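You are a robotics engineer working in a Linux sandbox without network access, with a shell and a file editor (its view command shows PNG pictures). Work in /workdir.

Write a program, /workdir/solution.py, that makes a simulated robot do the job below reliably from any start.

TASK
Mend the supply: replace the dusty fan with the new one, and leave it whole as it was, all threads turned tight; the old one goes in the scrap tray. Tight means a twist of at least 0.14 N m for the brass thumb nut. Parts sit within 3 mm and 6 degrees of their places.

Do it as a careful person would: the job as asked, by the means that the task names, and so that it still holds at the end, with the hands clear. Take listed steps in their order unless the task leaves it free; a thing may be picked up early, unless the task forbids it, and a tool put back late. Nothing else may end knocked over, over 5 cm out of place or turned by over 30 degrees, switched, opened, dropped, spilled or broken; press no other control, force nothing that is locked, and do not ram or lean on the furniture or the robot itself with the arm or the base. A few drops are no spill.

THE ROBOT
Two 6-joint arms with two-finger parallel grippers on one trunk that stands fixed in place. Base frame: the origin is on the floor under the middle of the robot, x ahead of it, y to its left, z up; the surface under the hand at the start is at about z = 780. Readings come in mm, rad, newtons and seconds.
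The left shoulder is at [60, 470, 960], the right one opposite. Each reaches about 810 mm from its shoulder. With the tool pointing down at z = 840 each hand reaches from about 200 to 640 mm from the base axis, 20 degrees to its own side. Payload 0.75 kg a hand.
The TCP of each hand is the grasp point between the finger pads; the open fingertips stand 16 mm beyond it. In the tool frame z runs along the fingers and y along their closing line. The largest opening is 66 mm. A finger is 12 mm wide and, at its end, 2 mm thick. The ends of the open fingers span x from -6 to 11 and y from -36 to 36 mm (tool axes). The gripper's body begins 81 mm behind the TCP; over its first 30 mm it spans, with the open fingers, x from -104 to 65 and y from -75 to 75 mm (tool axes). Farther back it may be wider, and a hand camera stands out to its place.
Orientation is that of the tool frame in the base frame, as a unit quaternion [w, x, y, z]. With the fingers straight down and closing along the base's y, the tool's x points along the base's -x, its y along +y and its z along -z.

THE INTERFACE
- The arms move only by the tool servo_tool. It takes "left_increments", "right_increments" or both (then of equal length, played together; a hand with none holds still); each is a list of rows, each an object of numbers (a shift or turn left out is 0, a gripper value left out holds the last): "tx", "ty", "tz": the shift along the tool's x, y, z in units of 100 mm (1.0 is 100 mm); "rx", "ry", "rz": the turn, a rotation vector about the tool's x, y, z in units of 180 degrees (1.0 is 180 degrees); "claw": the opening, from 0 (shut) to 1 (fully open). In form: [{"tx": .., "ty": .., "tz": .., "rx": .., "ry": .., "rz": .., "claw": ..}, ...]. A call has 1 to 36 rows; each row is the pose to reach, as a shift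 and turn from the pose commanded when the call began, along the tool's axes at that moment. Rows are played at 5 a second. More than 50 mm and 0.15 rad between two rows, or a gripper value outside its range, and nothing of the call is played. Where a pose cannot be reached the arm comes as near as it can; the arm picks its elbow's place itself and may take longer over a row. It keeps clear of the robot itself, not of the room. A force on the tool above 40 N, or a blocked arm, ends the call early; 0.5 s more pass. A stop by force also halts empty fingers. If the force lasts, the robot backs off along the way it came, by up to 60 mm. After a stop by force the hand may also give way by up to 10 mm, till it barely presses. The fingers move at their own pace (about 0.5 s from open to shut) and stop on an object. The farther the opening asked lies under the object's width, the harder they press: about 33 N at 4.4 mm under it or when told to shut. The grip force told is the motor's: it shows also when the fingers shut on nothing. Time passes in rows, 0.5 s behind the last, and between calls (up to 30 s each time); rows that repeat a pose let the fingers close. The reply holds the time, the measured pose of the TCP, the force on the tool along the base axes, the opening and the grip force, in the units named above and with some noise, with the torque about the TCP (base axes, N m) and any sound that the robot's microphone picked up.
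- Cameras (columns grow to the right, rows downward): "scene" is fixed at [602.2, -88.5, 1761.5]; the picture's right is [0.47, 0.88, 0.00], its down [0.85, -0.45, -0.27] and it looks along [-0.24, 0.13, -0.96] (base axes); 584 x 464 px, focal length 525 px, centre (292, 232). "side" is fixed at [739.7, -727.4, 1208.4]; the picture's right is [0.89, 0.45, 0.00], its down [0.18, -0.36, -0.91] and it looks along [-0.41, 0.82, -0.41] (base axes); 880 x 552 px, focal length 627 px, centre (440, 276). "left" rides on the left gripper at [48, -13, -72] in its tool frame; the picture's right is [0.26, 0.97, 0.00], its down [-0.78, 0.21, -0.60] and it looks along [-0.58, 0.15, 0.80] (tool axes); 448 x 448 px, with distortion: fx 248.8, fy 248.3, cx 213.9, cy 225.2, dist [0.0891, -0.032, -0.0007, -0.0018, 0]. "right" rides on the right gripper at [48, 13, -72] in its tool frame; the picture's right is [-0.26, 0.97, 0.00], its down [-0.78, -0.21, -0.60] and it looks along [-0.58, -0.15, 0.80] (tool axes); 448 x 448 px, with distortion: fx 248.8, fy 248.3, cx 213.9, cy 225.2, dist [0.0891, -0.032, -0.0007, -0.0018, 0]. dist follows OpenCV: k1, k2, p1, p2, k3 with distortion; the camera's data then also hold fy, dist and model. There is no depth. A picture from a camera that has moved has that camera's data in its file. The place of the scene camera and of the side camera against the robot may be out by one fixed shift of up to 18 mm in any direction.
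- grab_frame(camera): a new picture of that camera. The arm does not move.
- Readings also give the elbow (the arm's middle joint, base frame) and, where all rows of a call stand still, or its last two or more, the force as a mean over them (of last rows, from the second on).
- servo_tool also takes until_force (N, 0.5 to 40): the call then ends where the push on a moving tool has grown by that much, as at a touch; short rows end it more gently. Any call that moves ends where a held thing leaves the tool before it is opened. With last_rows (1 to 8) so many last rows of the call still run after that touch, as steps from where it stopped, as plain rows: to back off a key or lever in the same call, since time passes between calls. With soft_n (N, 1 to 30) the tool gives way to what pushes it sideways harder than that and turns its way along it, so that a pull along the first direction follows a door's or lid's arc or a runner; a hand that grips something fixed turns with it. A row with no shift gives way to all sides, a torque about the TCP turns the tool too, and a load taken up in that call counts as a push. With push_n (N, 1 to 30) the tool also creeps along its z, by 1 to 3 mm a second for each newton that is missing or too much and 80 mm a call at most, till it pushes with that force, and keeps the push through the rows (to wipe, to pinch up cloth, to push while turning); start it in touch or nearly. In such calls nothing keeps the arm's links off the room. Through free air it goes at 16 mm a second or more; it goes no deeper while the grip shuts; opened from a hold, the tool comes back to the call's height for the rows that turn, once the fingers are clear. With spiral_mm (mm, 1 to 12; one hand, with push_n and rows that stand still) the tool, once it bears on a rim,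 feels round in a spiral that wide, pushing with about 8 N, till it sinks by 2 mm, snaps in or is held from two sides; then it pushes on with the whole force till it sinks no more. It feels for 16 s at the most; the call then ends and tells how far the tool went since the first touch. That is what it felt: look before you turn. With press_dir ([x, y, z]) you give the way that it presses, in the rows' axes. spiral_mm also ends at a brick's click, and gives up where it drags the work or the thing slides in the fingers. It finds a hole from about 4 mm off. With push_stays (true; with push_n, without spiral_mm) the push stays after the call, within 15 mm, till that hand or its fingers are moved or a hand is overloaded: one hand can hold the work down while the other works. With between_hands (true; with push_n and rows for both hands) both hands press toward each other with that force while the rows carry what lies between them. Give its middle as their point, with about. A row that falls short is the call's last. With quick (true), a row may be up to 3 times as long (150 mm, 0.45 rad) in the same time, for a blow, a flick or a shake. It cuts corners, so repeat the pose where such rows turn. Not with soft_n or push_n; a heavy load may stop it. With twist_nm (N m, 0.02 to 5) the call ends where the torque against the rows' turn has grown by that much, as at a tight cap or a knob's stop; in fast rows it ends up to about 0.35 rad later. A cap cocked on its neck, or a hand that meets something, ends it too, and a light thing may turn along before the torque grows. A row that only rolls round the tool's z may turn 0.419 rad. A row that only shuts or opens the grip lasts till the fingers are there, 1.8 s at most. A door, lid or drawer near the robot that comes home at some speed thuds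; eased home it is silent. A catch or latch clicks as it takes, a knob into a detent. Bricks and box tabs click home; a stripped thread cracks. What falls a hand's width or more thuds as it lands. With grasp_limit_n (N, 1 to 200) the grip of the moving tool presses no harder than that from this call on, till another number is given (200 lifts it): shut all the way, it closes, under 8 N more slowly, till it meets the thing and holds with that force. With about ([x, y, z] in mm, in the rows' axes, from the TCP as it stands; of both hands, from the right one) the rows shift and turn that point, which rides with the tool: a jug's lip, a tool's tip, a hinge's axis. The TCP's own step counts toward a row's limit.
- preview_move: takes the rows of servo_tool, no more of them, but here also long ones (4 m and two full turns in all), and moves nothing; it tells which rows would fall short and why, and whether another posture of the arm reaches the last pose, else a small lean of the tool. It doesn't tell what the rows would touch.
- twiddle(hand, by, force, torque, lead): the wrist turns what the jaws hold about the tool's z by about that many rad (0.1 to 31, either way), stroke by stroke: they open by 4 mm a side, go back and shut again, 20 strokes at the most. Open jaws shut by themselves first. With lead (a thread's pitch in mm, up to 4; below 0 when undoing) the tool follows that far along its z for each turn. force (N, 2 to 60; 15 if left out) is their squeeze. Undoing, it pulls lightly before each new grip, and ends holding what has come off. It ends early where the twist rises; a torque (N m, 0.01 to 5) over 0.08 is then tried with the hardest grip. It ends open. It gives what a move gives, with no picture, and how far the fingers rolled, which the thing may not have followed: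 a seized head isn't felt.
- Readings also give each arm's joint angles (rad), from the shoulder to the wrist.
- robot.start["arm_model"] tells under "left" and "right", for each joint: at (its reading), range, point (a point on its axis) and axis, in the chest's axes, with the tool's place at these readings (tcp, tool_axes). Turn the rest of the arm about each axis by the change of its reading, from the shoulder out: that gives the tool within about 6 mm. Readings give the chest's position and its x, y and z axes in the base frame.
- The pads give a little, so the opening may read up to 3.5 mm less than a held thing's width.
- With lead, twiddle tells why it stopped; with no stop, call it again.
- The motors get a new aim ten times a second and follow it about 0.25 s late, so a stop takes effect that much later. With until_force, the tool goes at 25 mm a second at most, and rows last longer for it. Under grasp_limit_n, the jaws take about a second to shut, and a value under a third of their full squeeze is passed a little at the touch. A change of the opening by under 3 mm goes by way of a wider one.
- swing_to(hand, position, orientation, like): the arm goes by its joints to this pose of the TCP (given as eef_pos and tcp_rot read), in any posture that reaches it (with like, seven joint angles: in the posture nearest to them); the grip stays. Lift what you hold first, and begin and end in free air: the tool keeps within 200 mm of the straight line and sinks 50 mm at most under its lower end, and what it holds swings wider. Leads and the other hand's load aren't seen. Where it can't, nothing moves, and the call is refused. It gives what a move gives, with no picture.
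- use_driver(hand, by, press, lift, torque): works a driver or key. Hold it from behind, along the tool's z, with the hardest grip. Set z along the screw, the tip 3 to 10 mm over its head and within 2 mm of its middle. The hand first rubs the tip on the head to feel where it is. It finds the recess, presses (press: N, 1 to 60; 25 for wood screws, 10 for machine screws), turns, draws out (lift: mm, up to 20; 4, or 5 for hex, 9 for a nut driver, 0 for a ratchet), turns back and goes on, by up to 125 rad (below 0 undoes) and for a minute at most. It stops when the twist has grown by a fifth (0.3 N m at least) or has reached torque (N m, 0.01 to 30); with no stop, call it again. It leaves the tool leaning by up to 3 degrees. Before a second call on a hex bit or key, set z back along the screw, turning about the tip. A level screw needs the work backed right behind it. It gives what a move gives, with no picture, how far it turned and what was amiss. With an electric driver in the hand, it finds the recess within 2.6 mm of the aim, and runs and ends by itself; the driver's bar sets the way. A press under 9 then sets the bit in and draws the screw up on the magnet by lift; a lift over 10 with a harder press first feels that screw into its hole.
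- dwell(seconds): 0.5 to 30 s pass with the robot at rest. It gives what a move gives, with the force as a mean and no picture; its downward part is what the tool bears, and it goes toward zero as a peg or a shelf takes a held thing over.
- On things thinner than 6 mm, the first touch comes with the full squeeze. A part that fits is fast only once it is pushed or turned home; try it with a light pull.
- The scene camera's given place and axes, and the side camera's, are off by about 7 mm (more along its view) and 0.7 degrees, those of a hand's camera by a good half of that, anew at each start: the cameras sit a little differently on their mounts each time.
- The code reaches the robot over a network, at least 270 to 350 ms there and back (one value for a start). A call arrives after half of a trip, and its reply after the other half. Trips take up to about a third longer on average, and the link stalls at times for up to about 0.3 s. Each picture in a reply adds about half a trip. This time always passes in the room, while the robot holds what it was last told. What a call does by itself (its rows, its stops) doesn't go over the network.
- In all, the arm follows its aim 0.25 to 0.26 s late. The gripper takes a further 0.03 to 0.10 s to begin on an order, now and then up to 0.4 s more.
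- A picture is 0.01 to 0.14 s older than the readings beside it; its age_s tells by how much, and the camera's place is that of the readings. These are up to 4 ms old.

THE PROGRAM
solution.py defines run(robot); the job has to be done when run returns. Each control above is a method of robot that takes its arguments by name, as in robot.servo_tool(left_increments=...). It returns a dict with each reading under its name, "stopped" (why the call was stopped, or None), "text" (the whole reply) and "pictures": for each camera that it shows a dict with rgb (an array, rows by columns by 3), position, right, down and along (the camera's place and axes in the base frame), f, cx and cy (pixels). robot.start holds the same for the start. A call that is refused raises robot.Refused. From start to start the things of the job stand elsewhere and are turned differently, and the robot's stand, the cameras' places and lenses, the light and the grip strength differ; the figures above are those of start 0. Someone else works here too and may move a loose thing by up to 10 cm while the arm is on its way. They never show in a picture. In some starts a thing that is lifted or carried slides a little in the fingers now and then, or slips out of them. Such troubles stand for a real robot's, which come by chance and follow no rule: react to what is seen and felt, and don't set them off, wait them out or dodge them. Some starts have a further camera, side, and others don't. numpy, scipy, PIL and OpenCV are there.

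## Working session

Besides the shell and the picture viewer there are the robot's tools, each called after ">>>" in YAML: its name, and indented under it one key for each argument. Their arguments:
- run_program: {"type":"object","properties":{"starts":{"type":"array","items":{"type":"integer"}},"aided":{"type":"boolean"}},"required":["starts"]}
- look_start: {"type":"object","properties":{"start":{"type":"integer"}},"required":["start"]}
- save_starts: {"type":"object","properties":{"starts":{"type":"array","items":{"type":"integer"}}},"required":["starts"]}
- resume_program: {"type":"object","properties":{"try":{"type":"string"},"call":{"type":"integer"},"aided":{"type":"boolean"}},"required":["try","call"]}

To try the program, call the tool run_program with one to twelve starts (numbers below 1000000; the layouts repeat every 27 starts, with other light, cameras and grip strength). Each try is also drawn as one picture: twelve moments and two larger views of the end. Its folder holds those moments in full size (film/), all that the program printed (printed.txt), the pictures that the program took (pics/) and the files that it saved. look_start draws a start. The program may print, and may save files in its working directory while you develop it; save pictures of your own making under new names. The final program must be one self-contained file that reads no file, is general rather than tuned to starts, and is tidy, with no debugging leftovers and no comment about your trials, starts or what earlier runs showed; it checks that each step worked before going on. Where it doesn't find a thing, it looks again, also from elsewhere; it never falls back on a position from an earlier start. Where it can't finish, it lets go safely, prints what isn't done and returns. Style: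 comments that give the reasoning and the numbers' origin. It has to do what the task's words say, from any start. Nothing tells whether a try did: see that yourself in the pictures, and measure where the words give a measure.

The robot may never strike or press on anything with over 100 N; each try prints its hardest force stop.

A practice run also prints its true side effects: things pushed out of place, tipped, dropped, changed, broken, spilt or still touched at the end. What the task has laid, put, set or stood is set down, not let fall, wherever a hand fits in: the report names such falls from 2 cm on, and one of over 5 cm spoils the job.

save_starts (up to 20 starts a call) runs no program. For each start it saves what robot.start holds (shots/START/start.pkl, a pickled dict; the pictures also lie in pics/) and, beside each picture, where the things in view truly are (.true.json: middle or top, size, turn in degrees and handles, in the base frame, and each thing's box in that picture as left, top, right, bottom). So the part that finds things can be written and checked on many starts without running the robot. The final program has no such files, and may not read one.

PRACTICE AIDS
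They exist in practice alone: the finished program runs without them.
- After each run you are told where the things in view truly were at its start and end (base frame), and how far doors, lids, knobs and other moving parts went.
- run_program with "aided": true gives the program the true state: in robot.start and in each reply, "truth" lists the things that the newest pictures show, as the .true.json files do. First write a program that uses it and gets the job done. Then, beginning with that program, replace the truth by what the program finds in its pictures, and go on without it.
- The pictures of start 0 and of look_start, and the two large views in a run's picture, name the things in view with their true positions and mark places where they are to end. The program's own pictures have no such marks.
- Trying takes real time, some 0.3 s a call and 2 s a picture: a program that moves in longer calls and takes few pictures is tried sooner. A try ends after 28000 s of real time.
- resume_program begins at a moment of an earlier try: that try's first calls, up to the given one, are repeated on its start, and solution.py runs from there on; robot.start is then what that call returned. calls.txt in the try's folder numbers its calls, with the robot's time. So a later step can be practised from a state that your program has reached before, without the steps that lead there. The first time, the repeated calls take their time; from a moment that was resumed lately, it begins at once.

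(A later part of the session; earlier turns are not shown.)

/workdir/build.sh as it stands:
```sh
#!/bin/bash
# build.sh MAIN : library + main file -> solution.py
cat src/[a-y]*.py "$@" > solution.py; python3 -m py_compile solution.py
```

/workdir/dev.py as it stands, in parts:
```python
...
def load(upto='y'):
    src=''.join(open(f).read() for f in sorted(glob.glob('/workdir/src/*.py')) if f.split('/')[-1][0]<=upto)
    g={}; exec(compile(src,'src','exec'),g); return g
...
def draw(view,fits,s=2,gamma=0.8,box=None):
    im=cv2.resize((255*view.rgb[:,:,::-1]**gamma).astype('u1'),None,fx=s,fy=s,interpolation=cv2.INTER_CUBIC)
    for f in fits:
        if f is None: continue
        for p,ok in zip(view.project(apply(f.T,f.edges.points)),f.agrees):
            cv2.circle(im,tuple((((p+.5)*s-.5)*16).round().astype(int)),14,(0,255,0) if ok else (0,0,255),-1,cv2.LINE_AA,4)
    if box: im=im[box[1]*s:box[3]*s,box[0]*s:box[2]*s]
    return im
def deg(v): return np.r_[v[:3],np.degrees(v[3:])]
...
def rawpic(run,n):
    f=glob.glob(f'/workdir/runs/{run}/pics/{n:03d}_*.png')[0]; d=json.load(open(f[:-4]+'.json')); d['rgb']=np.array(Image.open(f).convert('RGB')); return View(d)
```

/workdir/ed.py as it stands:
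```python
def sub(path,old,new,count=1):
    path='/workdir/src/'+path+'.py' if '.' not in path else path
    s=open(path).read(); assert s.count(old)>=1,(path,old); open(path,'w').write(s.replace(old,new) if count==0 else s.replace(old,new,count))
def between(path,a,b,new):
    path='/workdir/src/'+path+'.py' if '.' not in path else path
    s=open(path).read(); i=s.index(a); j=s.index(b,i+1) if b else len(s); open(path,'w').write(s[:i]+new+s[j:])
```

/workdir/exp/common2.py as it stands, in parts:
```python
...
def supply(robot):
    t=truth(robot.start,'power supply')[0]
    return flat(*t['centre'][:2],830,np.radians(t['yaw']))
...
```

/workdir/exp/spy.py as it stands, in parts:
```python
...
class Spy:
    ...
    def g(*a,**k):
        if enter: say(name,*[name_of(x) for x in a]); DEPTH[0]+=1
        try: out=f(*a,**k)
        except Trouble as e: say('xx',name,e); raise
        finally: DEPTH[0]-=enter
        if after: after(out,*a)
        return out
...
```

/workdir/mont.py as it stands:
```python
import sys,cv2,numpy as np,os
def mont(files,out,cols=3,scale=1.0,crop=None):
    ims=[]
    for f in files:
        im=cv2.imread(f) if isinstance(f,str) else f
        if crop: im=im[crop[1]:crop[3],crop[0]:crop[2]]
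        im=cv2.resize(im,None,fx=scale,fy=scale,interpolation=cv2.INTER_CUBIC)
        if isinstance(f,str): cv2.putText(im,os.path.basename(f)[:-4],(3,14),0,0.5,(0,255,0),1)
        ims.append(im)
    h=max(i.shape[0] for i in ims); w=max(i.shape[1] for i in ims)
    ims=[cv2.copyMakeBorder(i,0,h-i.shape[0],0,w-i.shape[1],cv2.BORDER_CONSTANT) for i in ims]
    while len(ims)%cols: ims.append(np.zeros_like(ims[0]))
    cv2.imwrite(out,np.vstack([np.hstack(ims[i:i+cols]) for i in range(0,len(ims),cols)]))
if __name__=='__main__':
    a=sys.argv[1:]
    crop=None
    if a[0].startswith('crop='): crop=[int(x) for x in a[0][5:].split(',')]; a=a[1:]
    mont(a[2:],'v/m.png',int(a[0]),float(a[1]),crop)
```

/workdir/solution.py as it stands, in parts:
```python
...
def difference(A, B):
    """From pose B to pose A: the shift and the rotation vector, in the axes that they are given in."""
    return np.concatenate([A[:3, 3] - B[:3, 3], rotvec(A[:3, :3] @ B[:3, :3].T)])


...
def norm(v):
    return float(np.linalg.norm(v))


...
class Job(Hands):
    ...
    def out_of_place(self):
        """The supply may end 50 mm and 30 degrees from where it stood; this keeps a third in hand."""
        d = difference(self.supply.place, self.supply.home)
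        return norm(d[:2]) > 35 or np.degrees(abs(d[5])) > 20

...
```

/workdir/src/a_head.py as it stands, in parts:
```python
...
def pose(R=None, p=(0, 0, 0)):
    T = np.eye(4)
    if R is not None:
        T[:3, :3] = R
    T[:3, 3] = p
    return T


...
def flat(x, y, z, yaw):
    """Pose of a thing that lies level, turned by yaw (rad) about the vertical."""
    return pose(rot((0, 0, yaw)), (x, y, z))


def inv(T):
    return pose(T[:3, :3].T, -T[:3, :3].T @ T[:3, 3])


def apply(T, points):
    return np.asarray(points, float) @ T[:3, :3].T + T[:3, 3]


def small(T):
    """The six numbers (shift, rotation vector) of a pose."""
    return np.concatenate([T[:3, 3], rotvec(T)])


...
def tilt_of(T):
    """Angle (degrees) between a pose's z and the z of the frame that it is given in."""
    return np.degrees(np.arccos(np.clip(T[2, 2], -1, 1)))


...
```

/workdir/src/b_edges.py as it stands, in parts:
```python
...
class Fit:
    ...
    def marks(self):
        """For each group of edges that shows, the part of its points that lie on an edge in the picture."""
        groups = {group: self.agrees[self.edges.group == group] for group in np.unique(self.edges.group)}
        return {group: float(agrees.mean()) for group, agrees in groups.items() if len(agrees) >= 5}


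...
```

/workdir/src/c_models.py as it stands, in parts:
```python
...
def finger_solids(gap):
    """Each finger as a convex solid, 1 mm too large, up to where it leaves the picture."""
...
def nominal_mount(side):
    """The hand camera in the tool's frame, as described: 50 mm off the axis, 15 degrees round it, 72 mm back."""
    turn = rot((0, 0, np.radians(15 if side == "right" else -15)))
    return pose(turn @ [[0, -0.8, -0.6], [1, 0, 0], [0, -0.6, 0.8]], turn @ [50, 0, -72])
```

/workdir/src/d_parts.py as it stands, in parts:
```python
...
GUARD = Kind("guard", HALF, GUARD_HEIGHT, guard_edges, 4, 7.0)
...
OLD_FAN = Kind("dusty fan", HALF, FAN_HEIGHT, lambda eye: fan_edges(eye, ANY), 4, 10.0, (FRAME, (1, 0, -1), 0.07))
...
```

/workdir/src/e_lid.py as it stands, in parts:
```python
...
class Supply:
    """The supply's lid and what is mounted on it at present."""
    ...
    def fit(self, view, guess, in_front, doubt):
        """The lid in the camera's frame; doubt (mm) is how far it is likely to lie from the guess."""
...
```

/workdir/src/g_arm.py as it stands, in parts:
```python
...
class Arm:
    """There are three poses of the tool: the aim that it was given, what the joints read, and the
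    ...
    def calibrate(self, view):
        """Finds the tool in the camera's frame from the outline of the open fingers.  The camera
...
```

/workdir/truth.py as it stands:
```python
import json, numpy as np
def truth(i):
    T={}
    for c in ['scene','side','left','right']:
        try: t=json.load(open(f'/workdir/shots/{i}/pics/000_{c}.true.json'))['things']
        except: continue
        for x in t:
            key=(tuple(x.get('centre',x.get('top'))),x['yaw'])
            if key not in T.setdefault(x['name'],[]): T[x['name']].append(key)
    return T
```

```bash
cd /workdir; for d in runs/026_*; do echo $d; grep SLIDE $d/trace.txt | cut -c14-230; done
```

```text
runs/026_start111
SLIDE out before [0. 0.] 0 t0 | want [-17.  43.] | moved [-23.  35.] -4 t0 | relaxed [-23.  35.] -4 t0 | end [-23.  35.] -4 t0 believed [-25.  37.] [0, 0]
SLIDE back before [-23.  35.] -4 t0 | moved [-6. 12.] 0 t1 | relaxed [-6. 12.] 0 t1 | end [-7. 12.] 0 t0 believed [-8. 13.] [0, 0]
SLIDE out before [-7. 12.] 0 t0 | want [-30.  35.] | moved [-28.  35.] 9 t0 | relaxed [-28.  35.] 9 t0 | end [-28.  35.] 9 t0 believed [-29.  36.] [0, 0]
SLIDE back before [-28.  35.] 9 t0 | moved [-6.  6.] 0 t0 | relaxed [-6.  6.] 0 t0 | end [-6.  6.] 0 t0 believed [-7.  7.] [0, 0]
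SLIDE out before [-6.  6.] 0 t0 | want [-44.  14.] | moved [-43.  17.] -2 t0 | relaxed [-43.  17.] -2 t0 | end [-43.  17.] -2 t0 believed [-44.  19.] [0, 0]
SLIDE back before [-43.  17.] -2 t0 | moved [-9.  4.] -2 t1 | relaxed [-9.  5.] -2 t1 | end [-9.  5.] -2 t0 believed [-10.   6.] [0, 0]
runs/026_start134
SLIDE out before [0. 0.] 0 t0 | want [-45.  10.] | moved [-36.  17.] 4 t1 | relaxed [-36.  17.] 4 t1 | end [-36.  16.] 4 t0 believed [-37.  17.] [0, 0]
SLIDE back before [-36.  16.] 4 t0 | moved [-13.   3.] 0 t1 | relaxed [-13.   3.] 0 t1 | end [-13.   3.] 0 t0 believed [-14.   3.] [0, 0]
SLIDE out before [-13.   3.] 0 t0 | want [-44.  15.] | moved [-42.  19.] 8 t0 | relaxed [-43.  19.] 8 t0 | end [-43.  19.] 8 t0 believed [-44.  19.] [0, 0]
SLIDE back before [-43.  19.] 8 t0 | moved [-13.   3.] 0 t0 | relaxed [-13.   3.] 1 t0 | end [-13.   3.] 1 t0 believed [-13.   3.] [0, 0]
SLIDE out before [-13.   3.] 1 t0 | want [-32.  33.] | moved [-36.  28.] -8 t0 | relaxed [-36.  28.] -8 t0 | end [-36.  28.] -8 t0 believed [-37.  29.] [0, 0]
SLIDE back before [-36.  28.] -8 t0 | moved [-12.   5.] 0 t1 | relaxed [-11.   5.] 0 t1 | end [-12.   5.] 0 t0 believed [-13.   5.] [0, 0]
runs/026_start138
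SLIDE out before [0. 0.] 0 t0 | want [-17.  43.] | moved [-19.  41.] 12 t0 | relaxed [-20.  41.] 11 t0 | end [-20.  41.] 11 t0 believed [-23.  43.] [0, 0]
SLIDE back before [-20.  41.] 11 t0 | moved [-4. 10.] 1 t0 | relaxed [-4. 10.] 1 t0 | end [-4. 10.] 1 t0 believed [-5. 12.] [0, 0]
SLIDE out before [-4. 10.] 1 t0 | want [-23.  40.] | moved [-22.  37.] 8 t0 | relaxed [-22.  37.] 8 t0 | end [-22.  37.] 8 t0 believed [-24.  39.] [0, 0]
SLIDE back before [-22.  37.] 8 t0 | moved [ 0. 15.] 2 t0 | relaxed [ 0. 15.] 2 t0 | end [ 0. 15.] 2 t0 believed [-1. 17.] [0, 0]
SLIDE out before [ 0. 15.] 2 t0 | want [-43.  15.] | moved [-43.  16.] 12 t0 | relaxed [-50.   9.] 11 t0 | end [-50.   9.] 11 t0 believed [-53.  10.] [0, 0]
SLIDE back before [-50.   9.] 11 t0 | moved [-18.  -4.] 0 t1 | relaxed [-16.  -4.] -1 t1 | end [-16.  -4.] -1 t0 believed [-18.  -2.] [0, 0]
runs/026_start139
SLIDE out before [0. 0.] 0 t0 | want [-33. -32.] | moved [-33. -34.] 5 t0 | relaxed [-33. -34.] 5 t0 | end [-33. -34.] 5 t0 believed [-33. -34.] [0, 0]
SLIDE back before [-33. -34.] 5 t0 | moved [-11.  -8.] 1 t0 | relaxed [-11.  -8.] 1 t0 | end [-11.  -8.] 1 t0 believed [-10.  -7.] [0, 0]
SLIDE out before [-11.  -8.] 1 t0 | want [-19. -42.] | moved [-23. -39.] -8 t0 | relaxed [-23. -39.] -8 t0 | end [-23. -39.] -8 t0 believed [-23. -39.] [0, 0]
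SLIDE back before [-23. -39.] -8 t0 | moved [ -3. -13.] 0 t0 | relaxed [ -3. -13.] 0 t0 | end [ -3. -13.] 0 t0 believed [ -3. -13.] [0, 0]
SLIDE out before [ -3. -13.] 0 t0 | want [-38. -25.] | moved [-38. -28.] 3 t0 | relaxed [-38. -28.] 3 t0 | end [-38. -28.] 3 t0 believed [-38. -28.] [0, 0]
SLIDE back before [-38. -28.] 3 t0 | moved [-16.  -5.] 1 t0 | relaxed [-16.  -5.] 1 t0 | end [-16.  -5.] 1 t0 believed [-15.  -4.] [0, 0]
runs/026_start28
SLIDE out before [0. 0.] 0 t0 | want [ -5. -46.] | moved [  3. -55.] 10 t0 | relaxed [  3. -55.] 10 t0 | end [  3. -55.] 10 t0 believed [  3. -56.] [0, 0]
SLIDE back before [  3. -55.] 10 t0 | moved [-5. -6.] -1 t0 | relaxed [-5. -6.] -1 t0 | end [-5. -6.] -1 t0 believed [-5. -6.] [0, 0]
SLIDE out before [-5. -6.] -1 t0 | want [-25. -39.] | moved [-29. -34.] 4 t0 | relaxed [-29. -34.] 4 t0 | end [-29. -34.] 4 t0 believed [-30. -35.] [0, 0]
SLIDE back before [-29. -34.] 4 t0 | moved [-6. -5.] 0 t0 | relaxed [-6. -5.] 0 t0 | end [-6. -5.] 0 t0 believed [-6. -6.] [0, 0]
SLIDE out before [-6. -5.] 0 t0 | want [-26. -38.] | moved [-27. -36.] -10 t0 | relaxed [-27. -36.] -10 t0 | end [-27. -36.] -10 t0 believed [-27. -37.] [0, 0]
SLIDE back before [-27. -36.] -10 t0 | moved [ -4. -13.] -1 t0 | relaxed [ -4. -13.] -1 t0 | end [ -4. -13.] -1 t0 believed [ -4. -13.] [0, 0]
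runs/026_start84
SLIDE out before [0. 0.] 0 t0 | want [-46.   2.] | moved [-54.  -3.] 9 t0 | relaxed [-54.  -3.] 9 t0 | end [-55.  -3.] 9 t0 believed [-56.  -3.] [0, 0]
SLIDE back before [-55.  -3.] 9 t0 | moved [-8.  0.] -3 t0 | relaxed [-7.  0.] -3 t0 | end [-8.  0.] -3 t0 believed [-8.  0.] [0, 0]
SLIDE out before [-8.  0.] -3 t0 | want [-17.  43.] | moved [-16.  43.] -5 t0 | relaxed [-16.  43.] -5 t0 | end [-16.  43.] -5 t0 believed [-17.  44.] [0, 0]
SLIDE back before [-16.  43.] -5 t0 | moved [ 1. 15.] 1 t1 | relaxed [ 1. 15.] 1 t1 | end [ 0. 16.] 1 t0 believed [ 0. 17.] [0, 0]
SLIDE out before [ 0. 16.] 1 t0 | want [-21.  41.] | moved [-21.  39.] 5 t0 | relaxed [-21.  40.] 5 t0 | end [-21.  40.] 5 t0 believed [-22.  40.] [0, 0]
SLIDE back before [-21.  40.] 5 t0 | moved [ 0. 16.] 2 t0 | relaxed [ 0. 16.] 2 t0 | end [ 0. 16.] 1 t0 believed [-0. 17.] [0, 1]
```

```bash
cd /workdir; python3 - <<'EOF'
from ed import *
sub('j_job','''this keeps a third in hand."""
        d = difference(self.supply.place, self.supply.home)
        return norm(d[:2]) > 35 or np.degrees(abs(d[5])) > 20''','''half of that is kept in hand."""
        d = difference(self.supply.place, self.supply.home)
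        return norm(d[:2]) > 25 or np.degrees(abs(d[5])) > 15''')
EOF
./build.sh src/z_run.py; ./lint.sh; awk 'length>120' solution.py | wc -l; tail -6 solution.py; cp solution.py solution_027.py
```

```text
undefined attrs {'sum'}
undefined names {'cv2', 'np', 'trouble', 'refusal', 'itertools', 'collections', 'Rotation', 'contextlib'}
unused {'run'}
0
        left = [step[0] for step in self.to_do()]
        print("Not done: " + ", ".join(left) + "." if left else "The supply is mended.")


def run(robot):
    Job(robot).mend()
```

>>> run_program:
  starts: [140,141,142,143,144,145,146,147,148,149,165,166]

```text
start 140: the program ran to its end; ended at 1036 s after 549 calls; force stops 0; side effects: none; picture: runs/027_start140/film.png
truly, at the start (base frame, mm): power supply middle [460.0, -15.0, 822.0], turned -110.0 degrees; new fan middle [452.0, 153.0, 790.0], turned 128.0 degrees; fan guard middle [452.0, -39.0, 853.0], turned -110.0 degrees; brass thumb nut middle [440.0, -13.0, 864.0], turned -110.0 degrees; brass thumb nut middle [464.0, -64.0, 864.0], turned -110.0 degrees; dusty fan middle [452.0, -39.0, 840.0], turned -110.0 degrees; scrap top [488.0, -216.0, 784.0], turned -107.0 degrees; scrap tray middle [488.0, -216.0, 794.0], turned -107.0 degrees
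truly, at the end (base frame, mm): power supply middle [446.0, -22.0, 822.0], turned -109.0 degrees; new fan middle [438.0, -47.0, 840.0], turned -109.0 degrees; fan guard middle [439.0, -46.0, 853.0], turned -109.0 degrees; brass thumb nut middle [426.0, -21.0, 864.0], turned -2.0 degrees; brass thumb nut middle [451.0, -71.0, 864.0], turned 34.0 degrees; dusty fan middle [488.0, -218.0, 794.0], turned 72.0 degrees; scrap top [488.0, -215.0, 784.0], turned -107.0 degrees; scrap tray middle [488.0, -215.0, 794.0], turned -107.0 degrees
truly, parts that move: test key slides from 0 (shut) to 2 (open) mm: -0 at the start, -0 to -0 on the way, -0 at the end
The supply is mended.

start 141: the program ran to its end; ended at 904 s after 474 calls; force stops 0; side effects: none; picture: runs/027_start141/film.png
truly, at the start (base frame, mm): power supply middle [383.0, 95.0, 822.0], turned -71.0 degrees; new fan middle [511.0, 208.0, 790.0], turned -1.0 degrees; fan guard middle [391.0, 71.0, 853.0], turned -71.0 degrees; brass thumb nut middle [366.0, 83.0, 864.0], turned -71.0 degrees; brass thumb nut middle [417.0, 59.0, 864.0], turned -71.0 degrees; dusty fan middle [391.0, 71.0, 840.0], turned -71.0 degrees; scrap top [541.0, -140.0, 784.0], turned 26.0 degrees; scrap tray middle [541.0, -140.0, 794.0], turned 26.0 degrees
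truly, at the end (base frame, mm): power supply middle [374.0, 97.0, 822.0], turned -78.0 degrees; new fan middle [379.0, 73.0, 840.0], turned -78.0 degrees; fan guard middle [379.0, 74.0, 853.0], turned -78.0 degrees; brass thumb nut middle [356.0, 88.0, 864.0], turned 133.0 degrees; brass thumb nut middle [403.0, 58.0, 864.0], turned 103.0 degrees; dusty fan middle [542.0, -141.0, 794.0], turned -65.0 degrees; scrap top [541.0, -140.0, 784.0], turned 26.0 degrees; scrap tray middle [541.0, -140.0, 794.0], turned 26.0 degrees
truly, parts that move: node 4 power button slides from 0 (shut) to 1 (open) mm: -0 at the start, -0 to -0 on the way, -0 at the end; test key slides from 0 (shut) to 2 (open) mm: -0 at the start, -0 to -0 on the way, -0 at the end
The supply is mended.

start 142: the program ran to its end; ended at 1030 s after 552 calls; force stops 0; side effects: none; picture: runs/027_start142/film.png
truly, at the start (base frame, mm): power supply middle [433.0, 80.0, 822.0], turned -95.0 degrees; new fan middle [541.0, 27.0, 790.0], turned 2.0 degrees; fan guard middle [431.0, 55.0, 853.0], turned -95.0 degrees; brass thumb nut middle [413.0, 77.0, 864.0], turned -95.0 degrees; brass thumb nut middle [449.0, 33.0, 864.0], turned -95.0 degrees; dusty fan middle [431.0, 55.0, 840.0], turned -95.0 degrees; scrap top [515.0, -147.0, 784.0], turned -107.0 degrees; scrap tray middle [515.0, -147.0, 794.0], turned -107.0 degrees
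truly, at the end (base frame, mm): power supply middle [418.0, 82.0, 822.0], turned -95.0 degrees; new fan middle [415.0, 57.0, 840.0], turned -95.0 degrees; fan guard middle [415.0, 57.0, 853.0], turned -95.0 degrees; brass thumb nut middle [397.0, 79.0, 864.0], turned 127.0 degrees; brass thumb nut middle [434.0, 35.0, 864.0], turned 69.0 degrees; dusty fan middle [515.0, -149.0, 794.0], turned 72.0 degrees; scrap top [515.0, -147.0, 784.0], turned -107.0 degrees; scrap tray middle [515.0, -147.0, 794.0], turned -107.0 degrees
truly, parts that move: test key slides from 0 (shut) to 2 (open) mm: -0 at the start, -0 to -0 on the way, -0 at the end
The supply is mended.

start 143: the program ran to its end; ended at 953 s after 524 calls; force stops 0; side effects: none; picture: runs/027_start143/film.png
truly, at the start (base frame, mm): power supply middle [476.0, -70.0, 822.0], turned -112.0 degrees; new fan middle [541.0, 159.0, 790.0], turned -41.0 degrees; fan guard middle [467.0, -93.0, 853.0], turned -112.0 degrees; brass thumb nut middle [456.0, -67.0, 864.0], turned -112.0 degrees; brass thumb nut middle [478.0, -119.0, 864.0], turned -112.0 degrees; dusty fan middle [467.0, -93.0, 840.0], turned -112.0 degrees; scrap top [504.0, -255.0, 784.0], turned -73.0 degrees; scrap tray middle [504.0, -255.0, 794.0], turned -73.0 degrees
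truly, at the end (base frame, mm): power supply middle [468.0, -74.0, 822.0], turned -109.0 degrees; new fan middle [460.0, -97.0, 840.0], turned -109.0 degrees; fan guard middle [460.0, -98.0, 853.0], turned -109.0 degrees; brass thumb nut middle [447.0, -72.0, 864.0], turned 96.0 degrees; brass thumb nut middle [471.0, -123.0, 864.0], turned 29.0 degrees; dusty fan middle [500.0, -255.0, 794.0], turned -162.0 degrees; scrap top [504.0, -255.0, 784.0], turned -73.0 degrees; scrap tray middle [504.0, -255.0, 794.0], turned -73.0 degrees
truly, parts that move: node 4 power button slides from 0 (shut) to 1 (open) mm: -0 at the start, -0 to -0 on the way, -0 at the end
The supply is mended.

start 144: the program ran to its end; ended at 955 s after 495 calls; force stops 0; side effects: none; picture: runs/027_start144/film.png
truly, at the start (base frame, mm): power supply middle [422.0, 132.0, 822.0], turned -102.0 degrees; new fan middle [536.0, -27.0, 790.0], turned -114.0 degrees; fan guard middle [416.0, 107.0, 853.0], turned -102.0 degrees; brass thumb nut middle [401.0, 131.0, 864.0], turned -102.0 degrees; brass thumb nut middle [432.0, 83.0, 864.0], turned -102.0 degrees; dusty fan middle [416.0, 107.0, 840.0], turned -102.0 degrees; scrap top [405.0, -165.0, 784.0], turned -57.0 degrees; scrap tray middle [405.0, -165.0, 794.0], turned -57.0 degrees
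truly, at the end (base frame, mm): power supply middle [416.0, 130.0, 822.0], turned -105.0 degrees; new fan middle [410.0, 106.0, 840.0], turned -105.0 degrees; fan guard middle [411.0, 106.0, 853.0], turned -105.0 degrees; brass thumb nut middle [396.0, 130.0, 864.0], turned 128.0 degrees; brass thumb nut middle [424.0, 81.0, 864.0], turned 34.0 degrees; dusty fan middle [405.0, -165.0, 794.0], turned 123.0 degrees; scrap top [405.0, -165.0, 784.0], turned -57.0 degrees; scrap tray middle [405.0, -165.0, 794.0], turned -57.0 degrees
The supply is mended.

start 145: the program ran to its end; ended at 967 s after 491 calls; force stops 0; side effects: none; picture: runs/027_start145/film.png
truly, at the start (base frame, mm): power supply middle [349.0, -3.0, 822.0], turned -119.0 degrees; new fan middle [474.0, 136.0, 790.0], turned -46.0 degrees; fan guard middle [337.0, -25.0, 853.0], turned -119.0 degrees; brass thumb nut middle [329.0, 2.0, 864.0], turned -119.0 degrees; brass thumb nut middle [345.0, -52.0, 864.0], turned -119.0 degrees; dusty fan middle [337.0, -25.0, 840.0], turned -119.0 degrees; scrap top [375.0, -220.0, 784.0], turned -96.0 degrees; scrap tray middle [375.0, -220.0, 794.0], turned -96.0 degrees
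truly, at the end (base frame, mm): power supply middle [346.0, -9.0, 822.0], turned -119.0 degrees; new fan middle [334.0, -32.0, 840.0], turned -119.0 degrees; fan guard middle [334.0, -32.0, 853.0], turned -119.0 degrees; brass thumb nut middle [326.0, -4.0, 864.0], turned -1.0 degrees; brass thumb nut middle [341.0, -58.0, 864.0], turned 90.0 degrees; dusty fan middle [375.0, -221.0, 794.0], turned 84.0 degrees; scrap top [375.0, -220.0, 784.0], turned -96.0 degrees; scrap tray middle [375.0, -220.0, 794.0], turned -96.0 degrees
truly, parts that move: test key slides from 0 (shut) to 2 (open) mm: -0 at the start, -0 to -0 on the way, -0 at the end
The supply is mended.

start 146: the program ran to its end; ended at 887 s after 474 calls; force stops 0; side effects: none; picture: runs/027_start146/film.png
truly, at the start (base frame, mm): power supply middle [396.0, -65.0, 822.0], turned -63.0 degrees; new fan middle [527.0, 62.0, 790.0], turned 103.0 degrees; fan guard middle [408.0, -87.0, 853.0], turned -63.0 degrees; brass thumb nut middle [381.0, -78.0, 864.0], turned -63.0 degrees; brass thumb nut middle [434.0, -96.0, 864.0], turned -63.0 degrees; dusty fan middle [408.0, -87.0, 840.0], turned -63.0 degrees; scrap top [376.0, -247.0, 784.0], turned -89.0 degrees; scrap tray middle [376.0, -247.0, 794.0], turned -89.0 degrees
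truly, at the end (base frame, mm): power supply middle [395.0, -67.0, 822.0], turned -66.0 degrees; new fan middle [406.0, -88.0, 840.0], turned -66.0 degrees; fan guard middle [405.0, -89.0, 853.0], turned -65.0 degrees; brass thumb nut middle [379.0, -79.0, 864.0], turned 121.0 degrees; brass thumb nut middle [432.0, -99.0, 864.0], turned 163.0 degrees; dusty fan middle [374.0, -248.0, 794.0], turned 91.0 degrees; scrap top [376.0, -247.0, 784.0], turned -89.0 degrees; scrap tray middle [376.0, -247.0, 794.0], turned -89.0 degrees
truly, parts that move: test key slides from 0 (shut) to 2 (open) mm: -0 at the start, -0 to -0 on the way, -0 at the end
The supply is mended.

start 147: the program ran to its end; ended at 1016 s after 539 calls; force stops 0; side effects: none; picture: runs/027_start147/film.png
truly, at the start (base frame, mm): power supply middle [437.0, 83.0, 822.0], turned -133.0 degrees; new fan middle [353.0, -91.0, 790.0], turned -50.0 degrees; fan guard middle [420.0, 65.0, 853.0], turned -133.0 degrees; brass thumb nut middle [419.0, 93.0, 864.0], turned -133.0 degrees; brass thumb nut middle [422.0, 36.0, 864.0], turned -133.0 degrees; dusty fan middle [420.0, 65.0, 840.0], turned -133.0 degrees; scrap top [425.0, -257.0, 784.0], turned -65.0 degrees; scrap tray middle [425.0, -257.0, 794.0], turned -65.0 degrees
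truly, at the end (base frame, mm): power supply middle [422.0, 90.0, 822.0], turned -143.0 degrees; new fan middle [402.0, 74.0, 840.0], turned -143.0 degrees; fan guard middle [403.0, 74.0, 853.0], turned -143.0 degrees; brass thumb nut middle [406.0, 103.0, 864.0], turned 80.0 degrees; brass thumb nut middle [398.0, 47.0, 864.0], turned -104.0 degrees; dusty fan middle [423.0, -257.0, 794.0], turned 115.0 degrees; scrap top [425.0, -257.0, 784.0], turned -65.0 degrees; scrap tray middle [425.0, -257.0, 794.0], turned -65.0 degrees
The supply is mended.

start 148: the program ran to its end; ended at 1024 s after 541 calls; force stops 0; side effects: none; picture: runs/027_start148/film.png
truly, at the start (base frame, mm): power supply middle [329.0, -46.0, 822.0], turned -119.0 degrees; new fan middle [520.0, 168.0, 790.0], turned -30.0 degrees; fan guard middle [317.0, -68.0, 853.0], turned -119.0 degrees; brass thumb nut middle [309.0, -41.0, 864.0], turned -119.0 degrees; brass thumb nut middle [324.0, -95.0, 864.0], turned -119.0 degrees; dusty fan middle [317.0, -68.0, 840.0], turned -119.0 degrees; scrap top [516.0, -75.0, 784.0], turned -48.0 degrees; scrap tray middle [516.0, -75.0, 794.0], turned -48.0 degrees
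truly, at the end (base frame, mm): power supply middle [325.0, -52.0, 822.0], turned -120.0 degrees; new fan middle [313.0, -74.0, 840.0], turned -120.0 degrees; fan guard middle [313.0, -75.0, 853.0], turned -120.0 degrees; brass thumb nut middle [306.0, -46.0, 864.0], turned -120.0 degrees; brass thumb nut middle [321.0, -101.0, 864.0], turned 20.0 degrees; dusty fan middle [515.0, -72.0, 794.0], turned -48.0 degrees; scrap top [516.0, -75.0, 784.0], turned -48.0 degrees
truly, parts that move: test key slides from 0 (shut) to 2 (open) mm: -0 at the start, -0 to -0 on the way, -0 at the end
The supply is mended.

start 149: the program ran to its end; ended at 1017 s after 554 calls; force stops 0; side effects: none; picture: runs/027_start149/film.png
truly, at the start (base frame, mm): power supply middle [421.0, -10.0, 822.0], turned -66.0 degrees; new fan middle [440.0, 197.0, 790.0], turned 109.0 degrees; fan guard middle [431.0, -33.0, 853.0], turned -66.0 degrees; brass thumb nut middle [405.0, -23.0, 864.0], turned -66.0 degrees; brass thumb nut middle [458.0, -43.0, 864.0], turned -66.0 degrees; dusty fan middle [431.0, -33.0, 840.0], turned -66.0 degrees; scrap top [390.0, -239.0, 784.0], turned -127.0 degrees; scrap tray middle [390.0, -239.0, 794.0], turned -127.0 degrees
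truly, at the end (base frame, mm): power supply middle [414.0, -23.0, 822.0], turned -66.0 degrees; new fan middle [424.0, -46.0, 840.0], turned -66.0 degrees; fan guard middle [424.0, -46.0, 853.0], turned -66.0 degrees; brass thumb nut middle [398.0, -36.0, 864.0], turned 157.0 degrees; brass thumb nut middle [451.0, -56.0, 864.0], turned 149.0 degrees; dusty fan middle [390.0, -241.0, 794.0], turned 53.0 degrees; scrap top [390.0, -239.0, 784.0], turned -127.0 degrees; scrap tray middle [390.0, -239.0, 794.0], turned -127.0 degrees
truly, parts that move: test key slides from 0 (shut) to 2 (open) mm: -0 at the start, -0 to -0 on the way, -0 at the end
The supply is mended.

start 165: the program ran to its end; ended at 355 s after 186 calls; force stops 0; side effects: none; picture: runs/027_start165/film.png
truly, at the start (base frame, mm): power supply middle [493.0, 83.0, 822.0], turned -131.0 degrees; new fan middle [662.0, 143.0, 790.0], turned -126.0 degrees; fan guard middle [476.0, 64.0, 853.0], turned -131.0 degrees; brass thumb nut middle [475.0, 92.0, 864.0], turned -131.0 degrees; brass thumb nut middle [478.0, 36.0, 864.0], turned -131.0 degrees; dusty fan middle [476.0, 64.0, 840.0], turned -131.0 degrees; scrap top [549.0, -157.0, 784.0], turned -115.0 degrees; scrap tray middle [549.0, -157.0, 794.0], turned -115.0 degrees
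truly, at the end (base frame, mm): power supply middle [466.0, 106.0, 822.0], turned -133.0 degrees; new fan middle [662.0, 143.0, 790.0], turned -126.0 degrees; fan guard middle [448.0, 87.0, 853.0], turned -133.0 degrees; brass thumb nut middle [448.0, 116.0, 864.0], turned -133.0 degrees; brass thumb nut middle [449.0, 59.0, 868.0], turned 78.0 degrees; dusty fan middle [448.0, 87.0, 840.0], turned -133.0 degrees; scrap top [549.0, -157.0, 784.0], turned -115.0 degrees; scrap tray middle [549.0, -157.0, 794.0], turned -115.0 degrees
Trouble at 'take off the far nut': the supply is not to be seen.
Trouble at 'take off the far nut': the supply is not to be seen.
Trouble at 'take off the far nut': the left hand was stopped: stopped in row 16 (left hand): the held thing left the tool; the commanded pose is now the measured one.
Trouble at 'take off the far nut': the supply is not to be seen.
Trouble at 'take off the far nut': the supply is not to be seen.
Trouble at 'take off the far nut': the supply is not to be seen.
Trouble at 'take off the far nut': the supply is not to be seen.
Not done: take off the far nut, take off the near nut, take off the guard, scrap the old fan, mount the new fan, mount the guard, put on the near nut, put on the far nut, tighten the far nut, tighten the near nut, put the supply back in its place.

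start 166: the program ran to its end; ended at 1011 s after 529 calls; force stops 0; side effects: none; picture: runs/027_start166/film.png
truly, at the start (base frame, mm): power supply middle [392.0, -16.0, 822.0], turned -114.0 degrees; new fan middle [614.0, 200.0, 790.0], turned -148.0 degrees; fan guard middle [382.0, -38.0, 853.0], turned -114.0 degrees; brass thumb nut middle [372.0, -12.0, 864.0], turned -114.0 degrees; brass thumb nut middle [391.0, -65.0, 864.0], turned -114.0 degrees; dusty fan middle [382.0, -38.0, 840.0], turned -114.0 degrees; scrap top [569.0, -55.0, 784.0], turned 150.0 degrees; scrap tray middle [569.0, -55.0, 794.0], turned 150.0 degrees
truly, at the end (base frame, mm): power supply middle [388.0, -18.0, 822.0], turned -112.0 degrees; new fan middle [378.0, -40.0, 840.0], turned -112.0 degrees; fan guard middle [378.0, -40.0, 853.0], turned -112.0 degrees; brass thumb nut middle [368.0, -15.0, 864.0], turned -168.0 degrees; brass thumb nut middle [390.0, -67.0, 864.0], turned 95.0 degrees; dusty fan middle [555.0, -55.0, 794.0], turned -51.0 degrees; scrap top [569.0, -55.0, 784.0], turned 150.0 degrees
truly, parts that move: test key slides from 0 (shut) to 2 (open) mm: -0 at the start, -0 to -0 on the way, -0 at the end
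Trouble at 'put on the far nut': the thumb nut is not to be seen.
The supply is mended.
```

```bash
cd /workdir; P=runs/027_start165/pics; ls $P/*left.png | wc -l; python3 mont.py 8 0.42 $(ls $P/*left.png | tail -56)
```

```text
72
```

View /workdir/v/m.png

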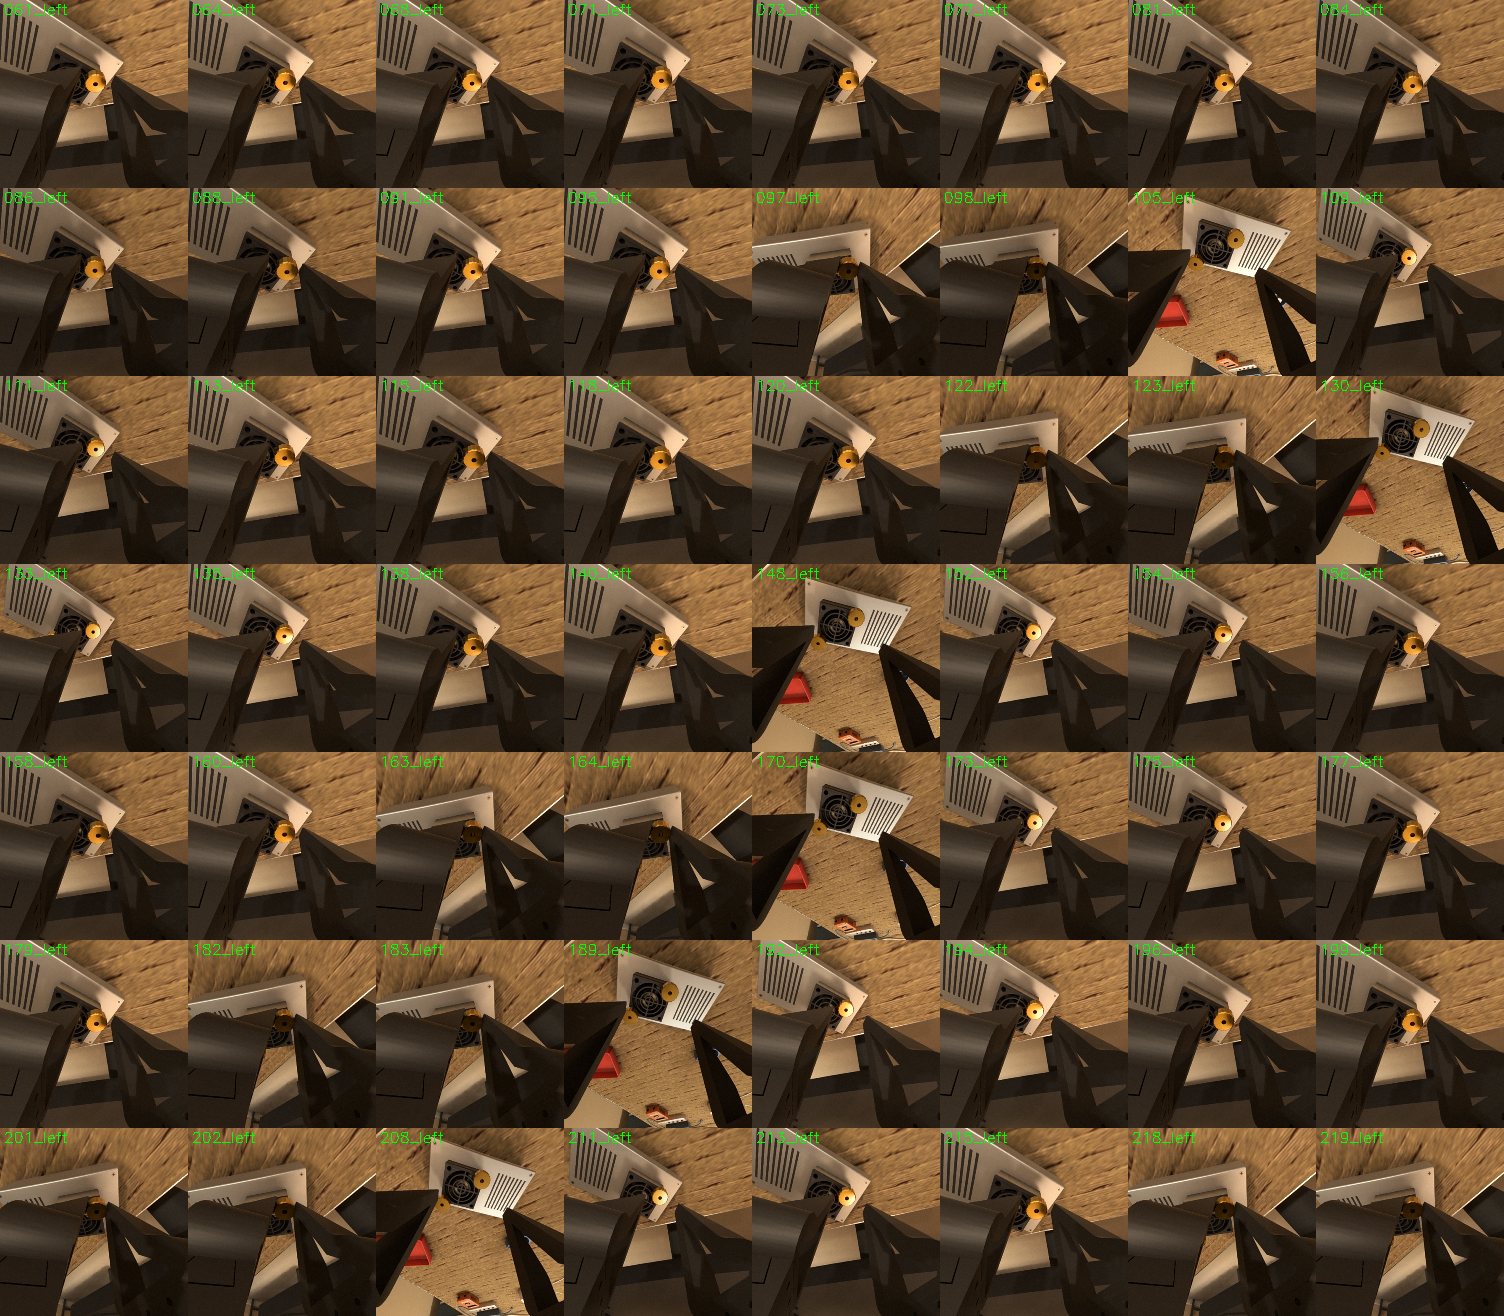

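```bash
cd /workdir; sed -n 1,39p src/e_lid.py; grep -n "class Fit" -A32 src/b_edges.py; cat > t85.py <<'EOF'
from dev import *
import json
R='027_start165'
S=Supply(); S.parts=[OLD_FAN,GUARD]
class A: pass
a=Arm.__new__(Arm); a.side='left'; a.mount=inv(nominal_mount('left')); a.mount_share=0; a.latest={'left_finger_gap':66.}
a.calibrate(rawpic(R,105)); print('mount',deg(small(nominal_mount('left')@a.mount)),a.mount_share)
def cam(n):
    d=json.load(open(f'runs/{R}/pics/{n:03d}_left.json')); return pose(np.array([d['right'],d['down'],d['along']]).T,d['position'])
ims=[]
for m,n in ((95,97),(120,122),(160,163),(179,182)):
    f=S.fit(rawpic(R,m),inv(cam(m))@flat(466,106,830,np.radians(-133)),[apply(a.mount,s) for s in finger_solids(32)],45)
    P=cam(m)@f.T; print(m,round(f.score,2),P[:3,3].round(),tilt_of(P).round(1))
    v=rawpic(R,n); g=S.fit(v,inv(cam(n))@P,[apply(a.mount,s) for s in finger_solids(18.5)],8)
    W=cam(n)@g.T; print(n,round(g.score,2),g.count,{k:round(x,2) for k,x in g.marks().items()},W[:3,3].round(),tilt_of(W).round(1),'tcp',(inv(g.T)@a.mount)[:3,3].round(1))
    ims.append(draw(v,[g],s=2,box=(0,60,340,290)))
mont.mont(ims,'v/m.png',2,1)
EOF
python3 t85.py
```

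```text
# ---------------------------------------------------------------------------------------------
# The supply in a hand camera's picture
# ---------------------------------------------------------------------------------------------

SURE = 0.9      # no wrong fit scores this well, so the search can end there


def slot_pattern(view, T, hidden):
    """How well the picture's light and dark match the eight slots (a correlation), if they show.

    The edges alone fit nearly as well one slot further on; the plain lid at both ends tells."""
    x, y = np.meshgrid(np.arange(-72, -8, 3), np.arange(-24, 25, 8))
    pixels = view.project(apply(T, np.stack([x, y, 0 * x], -1))).reshape(-1, 2)
    light = ((x % 6 != 0) | (x < -66) | (x > -24)).ravel()
    seen = view.shows(pixels, hidden)
    if min(np.sum(seen & light), np.sum(seen & ~light)) < 4:
        return None
    return float(np.corrcoef(view.sample(pixels)[seen].sum(1) + 1e-6 * light[seen], light[seen])[0, 1])


class Supply:
    """The supply's lid and what is mounted on it at present."""

    def __init__(self):
        self.place = None           # the lid's middle in the base frame
        self.home = None            # where it belongs
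        self.parts = [OLD_FAN, GUARD]
        self.nuts = {0: NUT_SEATED, 1: NUT_SEATED}      # for each stud that has one, its height over the lid

    @property
    def height(self):
        return sum(part.height for part in self.parts)

    def at(self, point, z, yaw=0.0):
        """The tool's pose, fingers down, over a point of the lid."""
        return self.place @ flat(point[0], point[1], z, yaw) @ DOWN

    def edges_in(self, view, T, in_front):
161:class Fit:
162-    """A fitted pose in the camera's frame, with what speaks for it."""
163-
164-    def __init__(self, T, edges, agrees):
165-        self.T, self.edges, self.agrees = T, edges, agrees
166-        self.score = 0.0        # from 0 to 1; set by whoever knows which edges matter
167-        self.count = int(agrees.sum())
168-
169-    def marks(self):
170-        """For each group of edges that shows, the part of its points that lie on an edge in the picture."""
171-        groups = {group: self.agrees[self.edges.group == group] for group in np.unique(self.edges.group)}
172-        return {group: float(agrees.mean()) for group, agrees in groups.items() if len(agrees) >= 5}
173-
174-
175-def fit_edges(view, edges, T, sigma, hidden=None, reaches=(4, 3, 2, 1.5), prior=None):
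176-    """Moves the pose T till the edges lie on those in the picture.
177-
178-    sigma (six numbers, mm and degrees, in the thing's own axes) is how far the pose may be from
179-    the prior; it holds the directions that the visible edges leave open.  The edges are sought
180-    anew within each of the reaches (px), and four Gauss-Newton steps follow each time."""
181-    prior = T if prior is None else prior
182-    weight = 1 / (np.asarray(sigma, float) * [1, 1, 1, np.pi / 180, np.pi / 180, np.pi / 180]) ** 2
183-    nudges = [from_small(v) for v in np.eye(6) * 1e-4]
184-    for reach in reaches:
185-        seen = edges.visible(view, T, hidden)
186-        if len(seen.points) < 8:
187-            return Fit(T, seen, np.zeros(len(seen.points), bool))
188-        rough = seen.rough * view.f[0] / np.maximum(apply(T, seen.points)[:, 2], 50)
189-        targets, normals, found = match_edges(view, seen, T, reach + rough)
190-
191-        def misses(candidate):
192-            return np.sum((view.project(apply(candidate, seen.points)) - targets) * normals, 1)
193-
mount [ 2.42  5.6   3.82 -0.2  -0.01  0.13] 1.0
95 0.97 [459.  95. 823.] 3.1
97 0.73 169 {np.str_('fan end'): 1.0, np.str_('marks'): 0.88, np.str_('side'): 1.0, np.str_('slot'): 0.48, np.str_('slot end'): 0.17, np.str_('top'): 1.0} [455.  96. 824.] 2.4 tcp [45.  20.5 52.4]
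120 0.96 [460.  95. 824.] 3.0
122 0.7 165 {np.str_('fan end'): 1.0, np.str_('marks'): 0.83, np.str_('side'): 1.0, np.str_('slot'): 0.32, np.str_('slot end'): 0.23, np.str_('top'): 1.0} [456.  96. 824.] 1.8 tcp [44.8 20.9 53.1]
160 0.95 [460.  94. 824.] 3.3
163 0.69 168 {np.str_('fan end'): 1.0, np.str_('marks'): 0.7, np.str_('side'): 1.0, np.str_('slot'): 0.44, np.str_('slot end'): 0.25, np.str_('top'): 1.0} [455.  95. 824.] 3.2 tcp [44.7 20.  55. ]
179 0.95 [459.  94. 824.] 3.3
182 0.68 166 {np.str_('fan end'): 1.0, np.str_('marks'): 0.79, np.str_('side'): 1.0, np.str_('slot'): 0.35, np.str_('slot end'): 0.17, np.str_('top'): 1.0} [456.  95. 824.] 2.7 tcp [44.6 20.  52. ]
```

View /workdir/v/m.png

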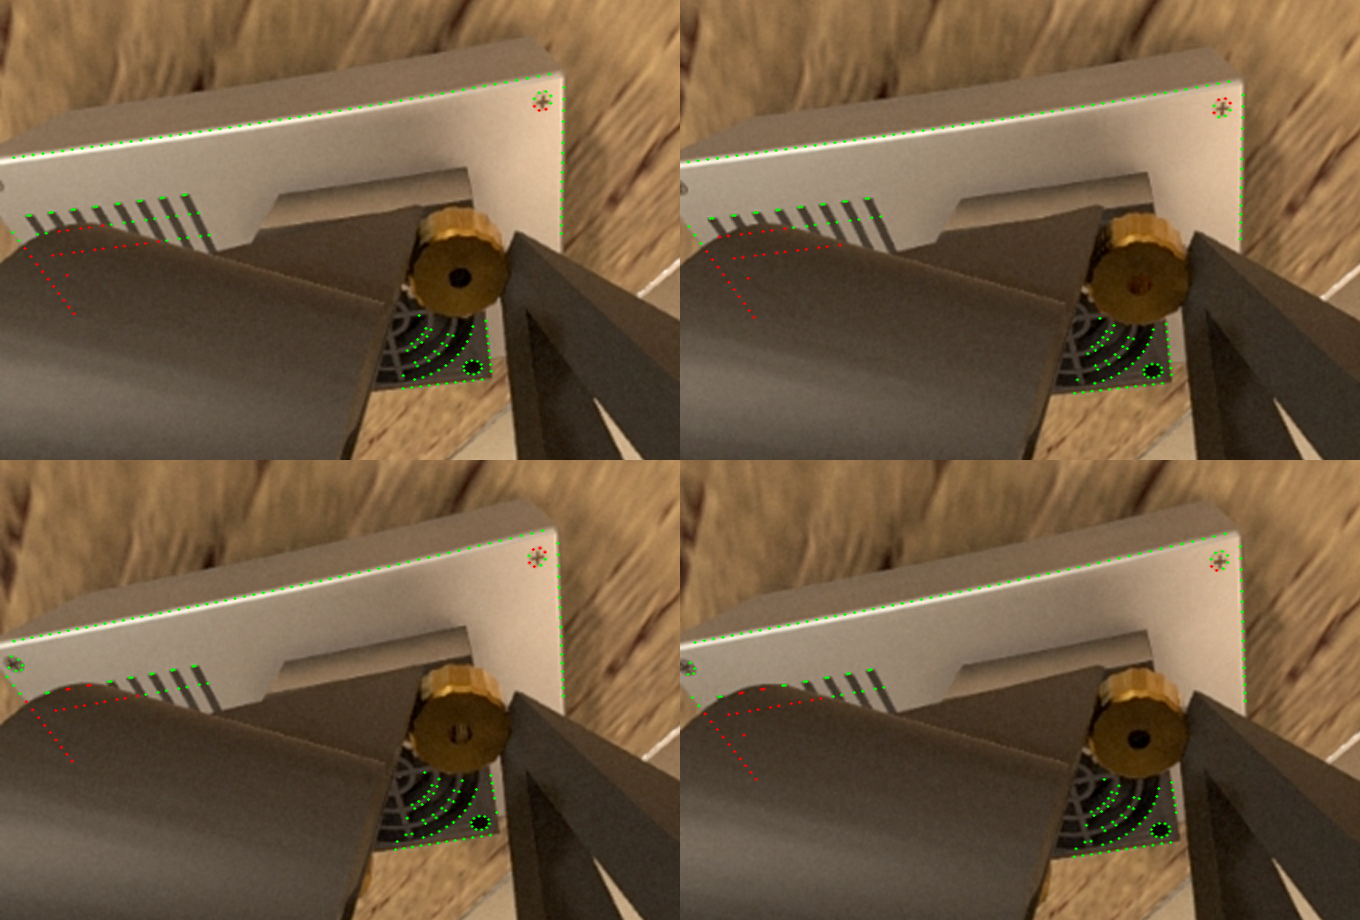

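```bash
cd /workdir; grep -n "def finger_solids" -B22 -A32 src/c_models.py; grep -n "def mask" -A14 src/b_edges.py; grep -n "def project" -A12 src/b_edges.py; grep -n "finger_solids" src/*.py
```

```text
111-    return edges.circle("holes", (0, 0, NUT_HEIGHT), 2.1, LIGHTER, 24, 0.4)
112-
113-
114-def tray_edges(eye):
115-    return outline(eye, TRAY_HALF, TRAY_HEIGHT, -REDDER, 5, 10)
116-
117-
118-OPENING = Edges().circle("top", (0, 0, 0), 22.35, LIGHTER, 56)     # the dark disc in the bare seat
119-
120-
121-def finger_edges(gap):
122-    """The three edges that outline each fingertip, in the tool's frame, as the hand cameras show them."""
123-    edges = Edges()
124-    for side in (-1, 1):
125-        def point(x, y, z):
126-            return np.array([x, side * (gap / 2 + y), z])
127-        edges.line("tip", point(7.3, 0.0, 15.4), point(-0.5, -0.15, 15.0), (0, 0, 1), LIGHTER, 0.8)
128-        edges.line("back", point(-2.17, 0.0, 12.95), point(-13.87, 3.2, -21.05), (-1, 0, 0), LIGHTER, 1.8)
129-        edges.line("front", point(8.74, 2.33, 13.2), point(14.79, 13.78, -14.8), (1, 0, 0), LIGHTER, 1.5)
130-    return edges
131-
132-
133:def finger_solids(gap):
134-    """Each finger as a convex solid, 1 mm too large, up to where it leaves the picture."""
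135-    solids = []
136-    for side in (-1, 1):
137-        tip = box(-2.5, 9.3, -1, 2.6, 16, 16)
138-        root = box(-23, 22.5, 4.5, 28, -45, -45)
139-        solids.append((np.vstack([tip, root]) + [0, gap / 2, 0]) * [1, side, 1])
140-    return solids
141-
142-
143-def nominal_mount(side):
144-    """The hand camera in the tool's frame, as described: 50 mm off the axis, 15 degrees round it, 72 mm back."""
145-    turn = rot((0, 0, np.radians(15 if side == "right" else -15)))
146-    return pose(turn @ [[0, -0.8, -0.6], [1, 0, 0], [0, -0.6, 0.8]], turn @ [50, 0, -72])
147-
49:    def mask(self, solids):
50-        """The pixels covered by convex solids, each given by points in the camera's frame."""
51-        covered = np.zeros((self.height, self.width), np.uint8)
52-        for points in solids:
53-            hull = cv2.convexHull(np.clip(self.project(points), -3000, 3000).round().astype(np.int32))
54-            cv2.fillConvexPoly(covered, hull, 1)
55-        return covered
56-
57-
58-# How the colour changes across an edge, towards its normal, as weights of red, green and blue.
59-ANY = np.zeros(3)
60-LIGHTER = np.ones(3) / np.sqrt(3)
61-BLUER = unit([-1, 0, 1])
62-REDDER = unit([0.5, -1, 0])
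63-
24:    def project(self, points):
25-        """Pixels of points given in the camera's frame; far outside for what cannot be seen."""
26-        z = points[..., 2]
27-        x, y = points[..., 0] / np.maximum(z, 1), points[..., 1] / np.maximum(z, 1)
28-        k1, k2, p1, p2, k3 = self.dist
29-        r2 = np.minimum(x * x + y * y, 2.2)     # the lens formula folds back beyond the picture
30-        gain = 1 + r2 * (k1 + r2 * (k2 + r2 * k3))
31-        return self.centre + self.f * np.stack([x * gain + 2 * p1 * x * y + p2 * (r2 + 2 * x * x),
32-                                                y * gain + 2 * p2 * x * y + p1 * (r2 + 2 * y * y)], -1)
33-
34-    def inside(self, pixels, margin=1.0):
35-        return np.all((pixels >= margin) & (pixels <= [self.width - 1 - margin, self.height - 1 - margin]), -1)
36-
src/c_models.py:133:def finger_solids(gap):
src/g_arm.py:360:        return [apply(self.mount, solid) for solid in finger_solids(self.gap)]
src/h_bench.py:22:    for solid in finger_solids(gap) if gap else ():
```

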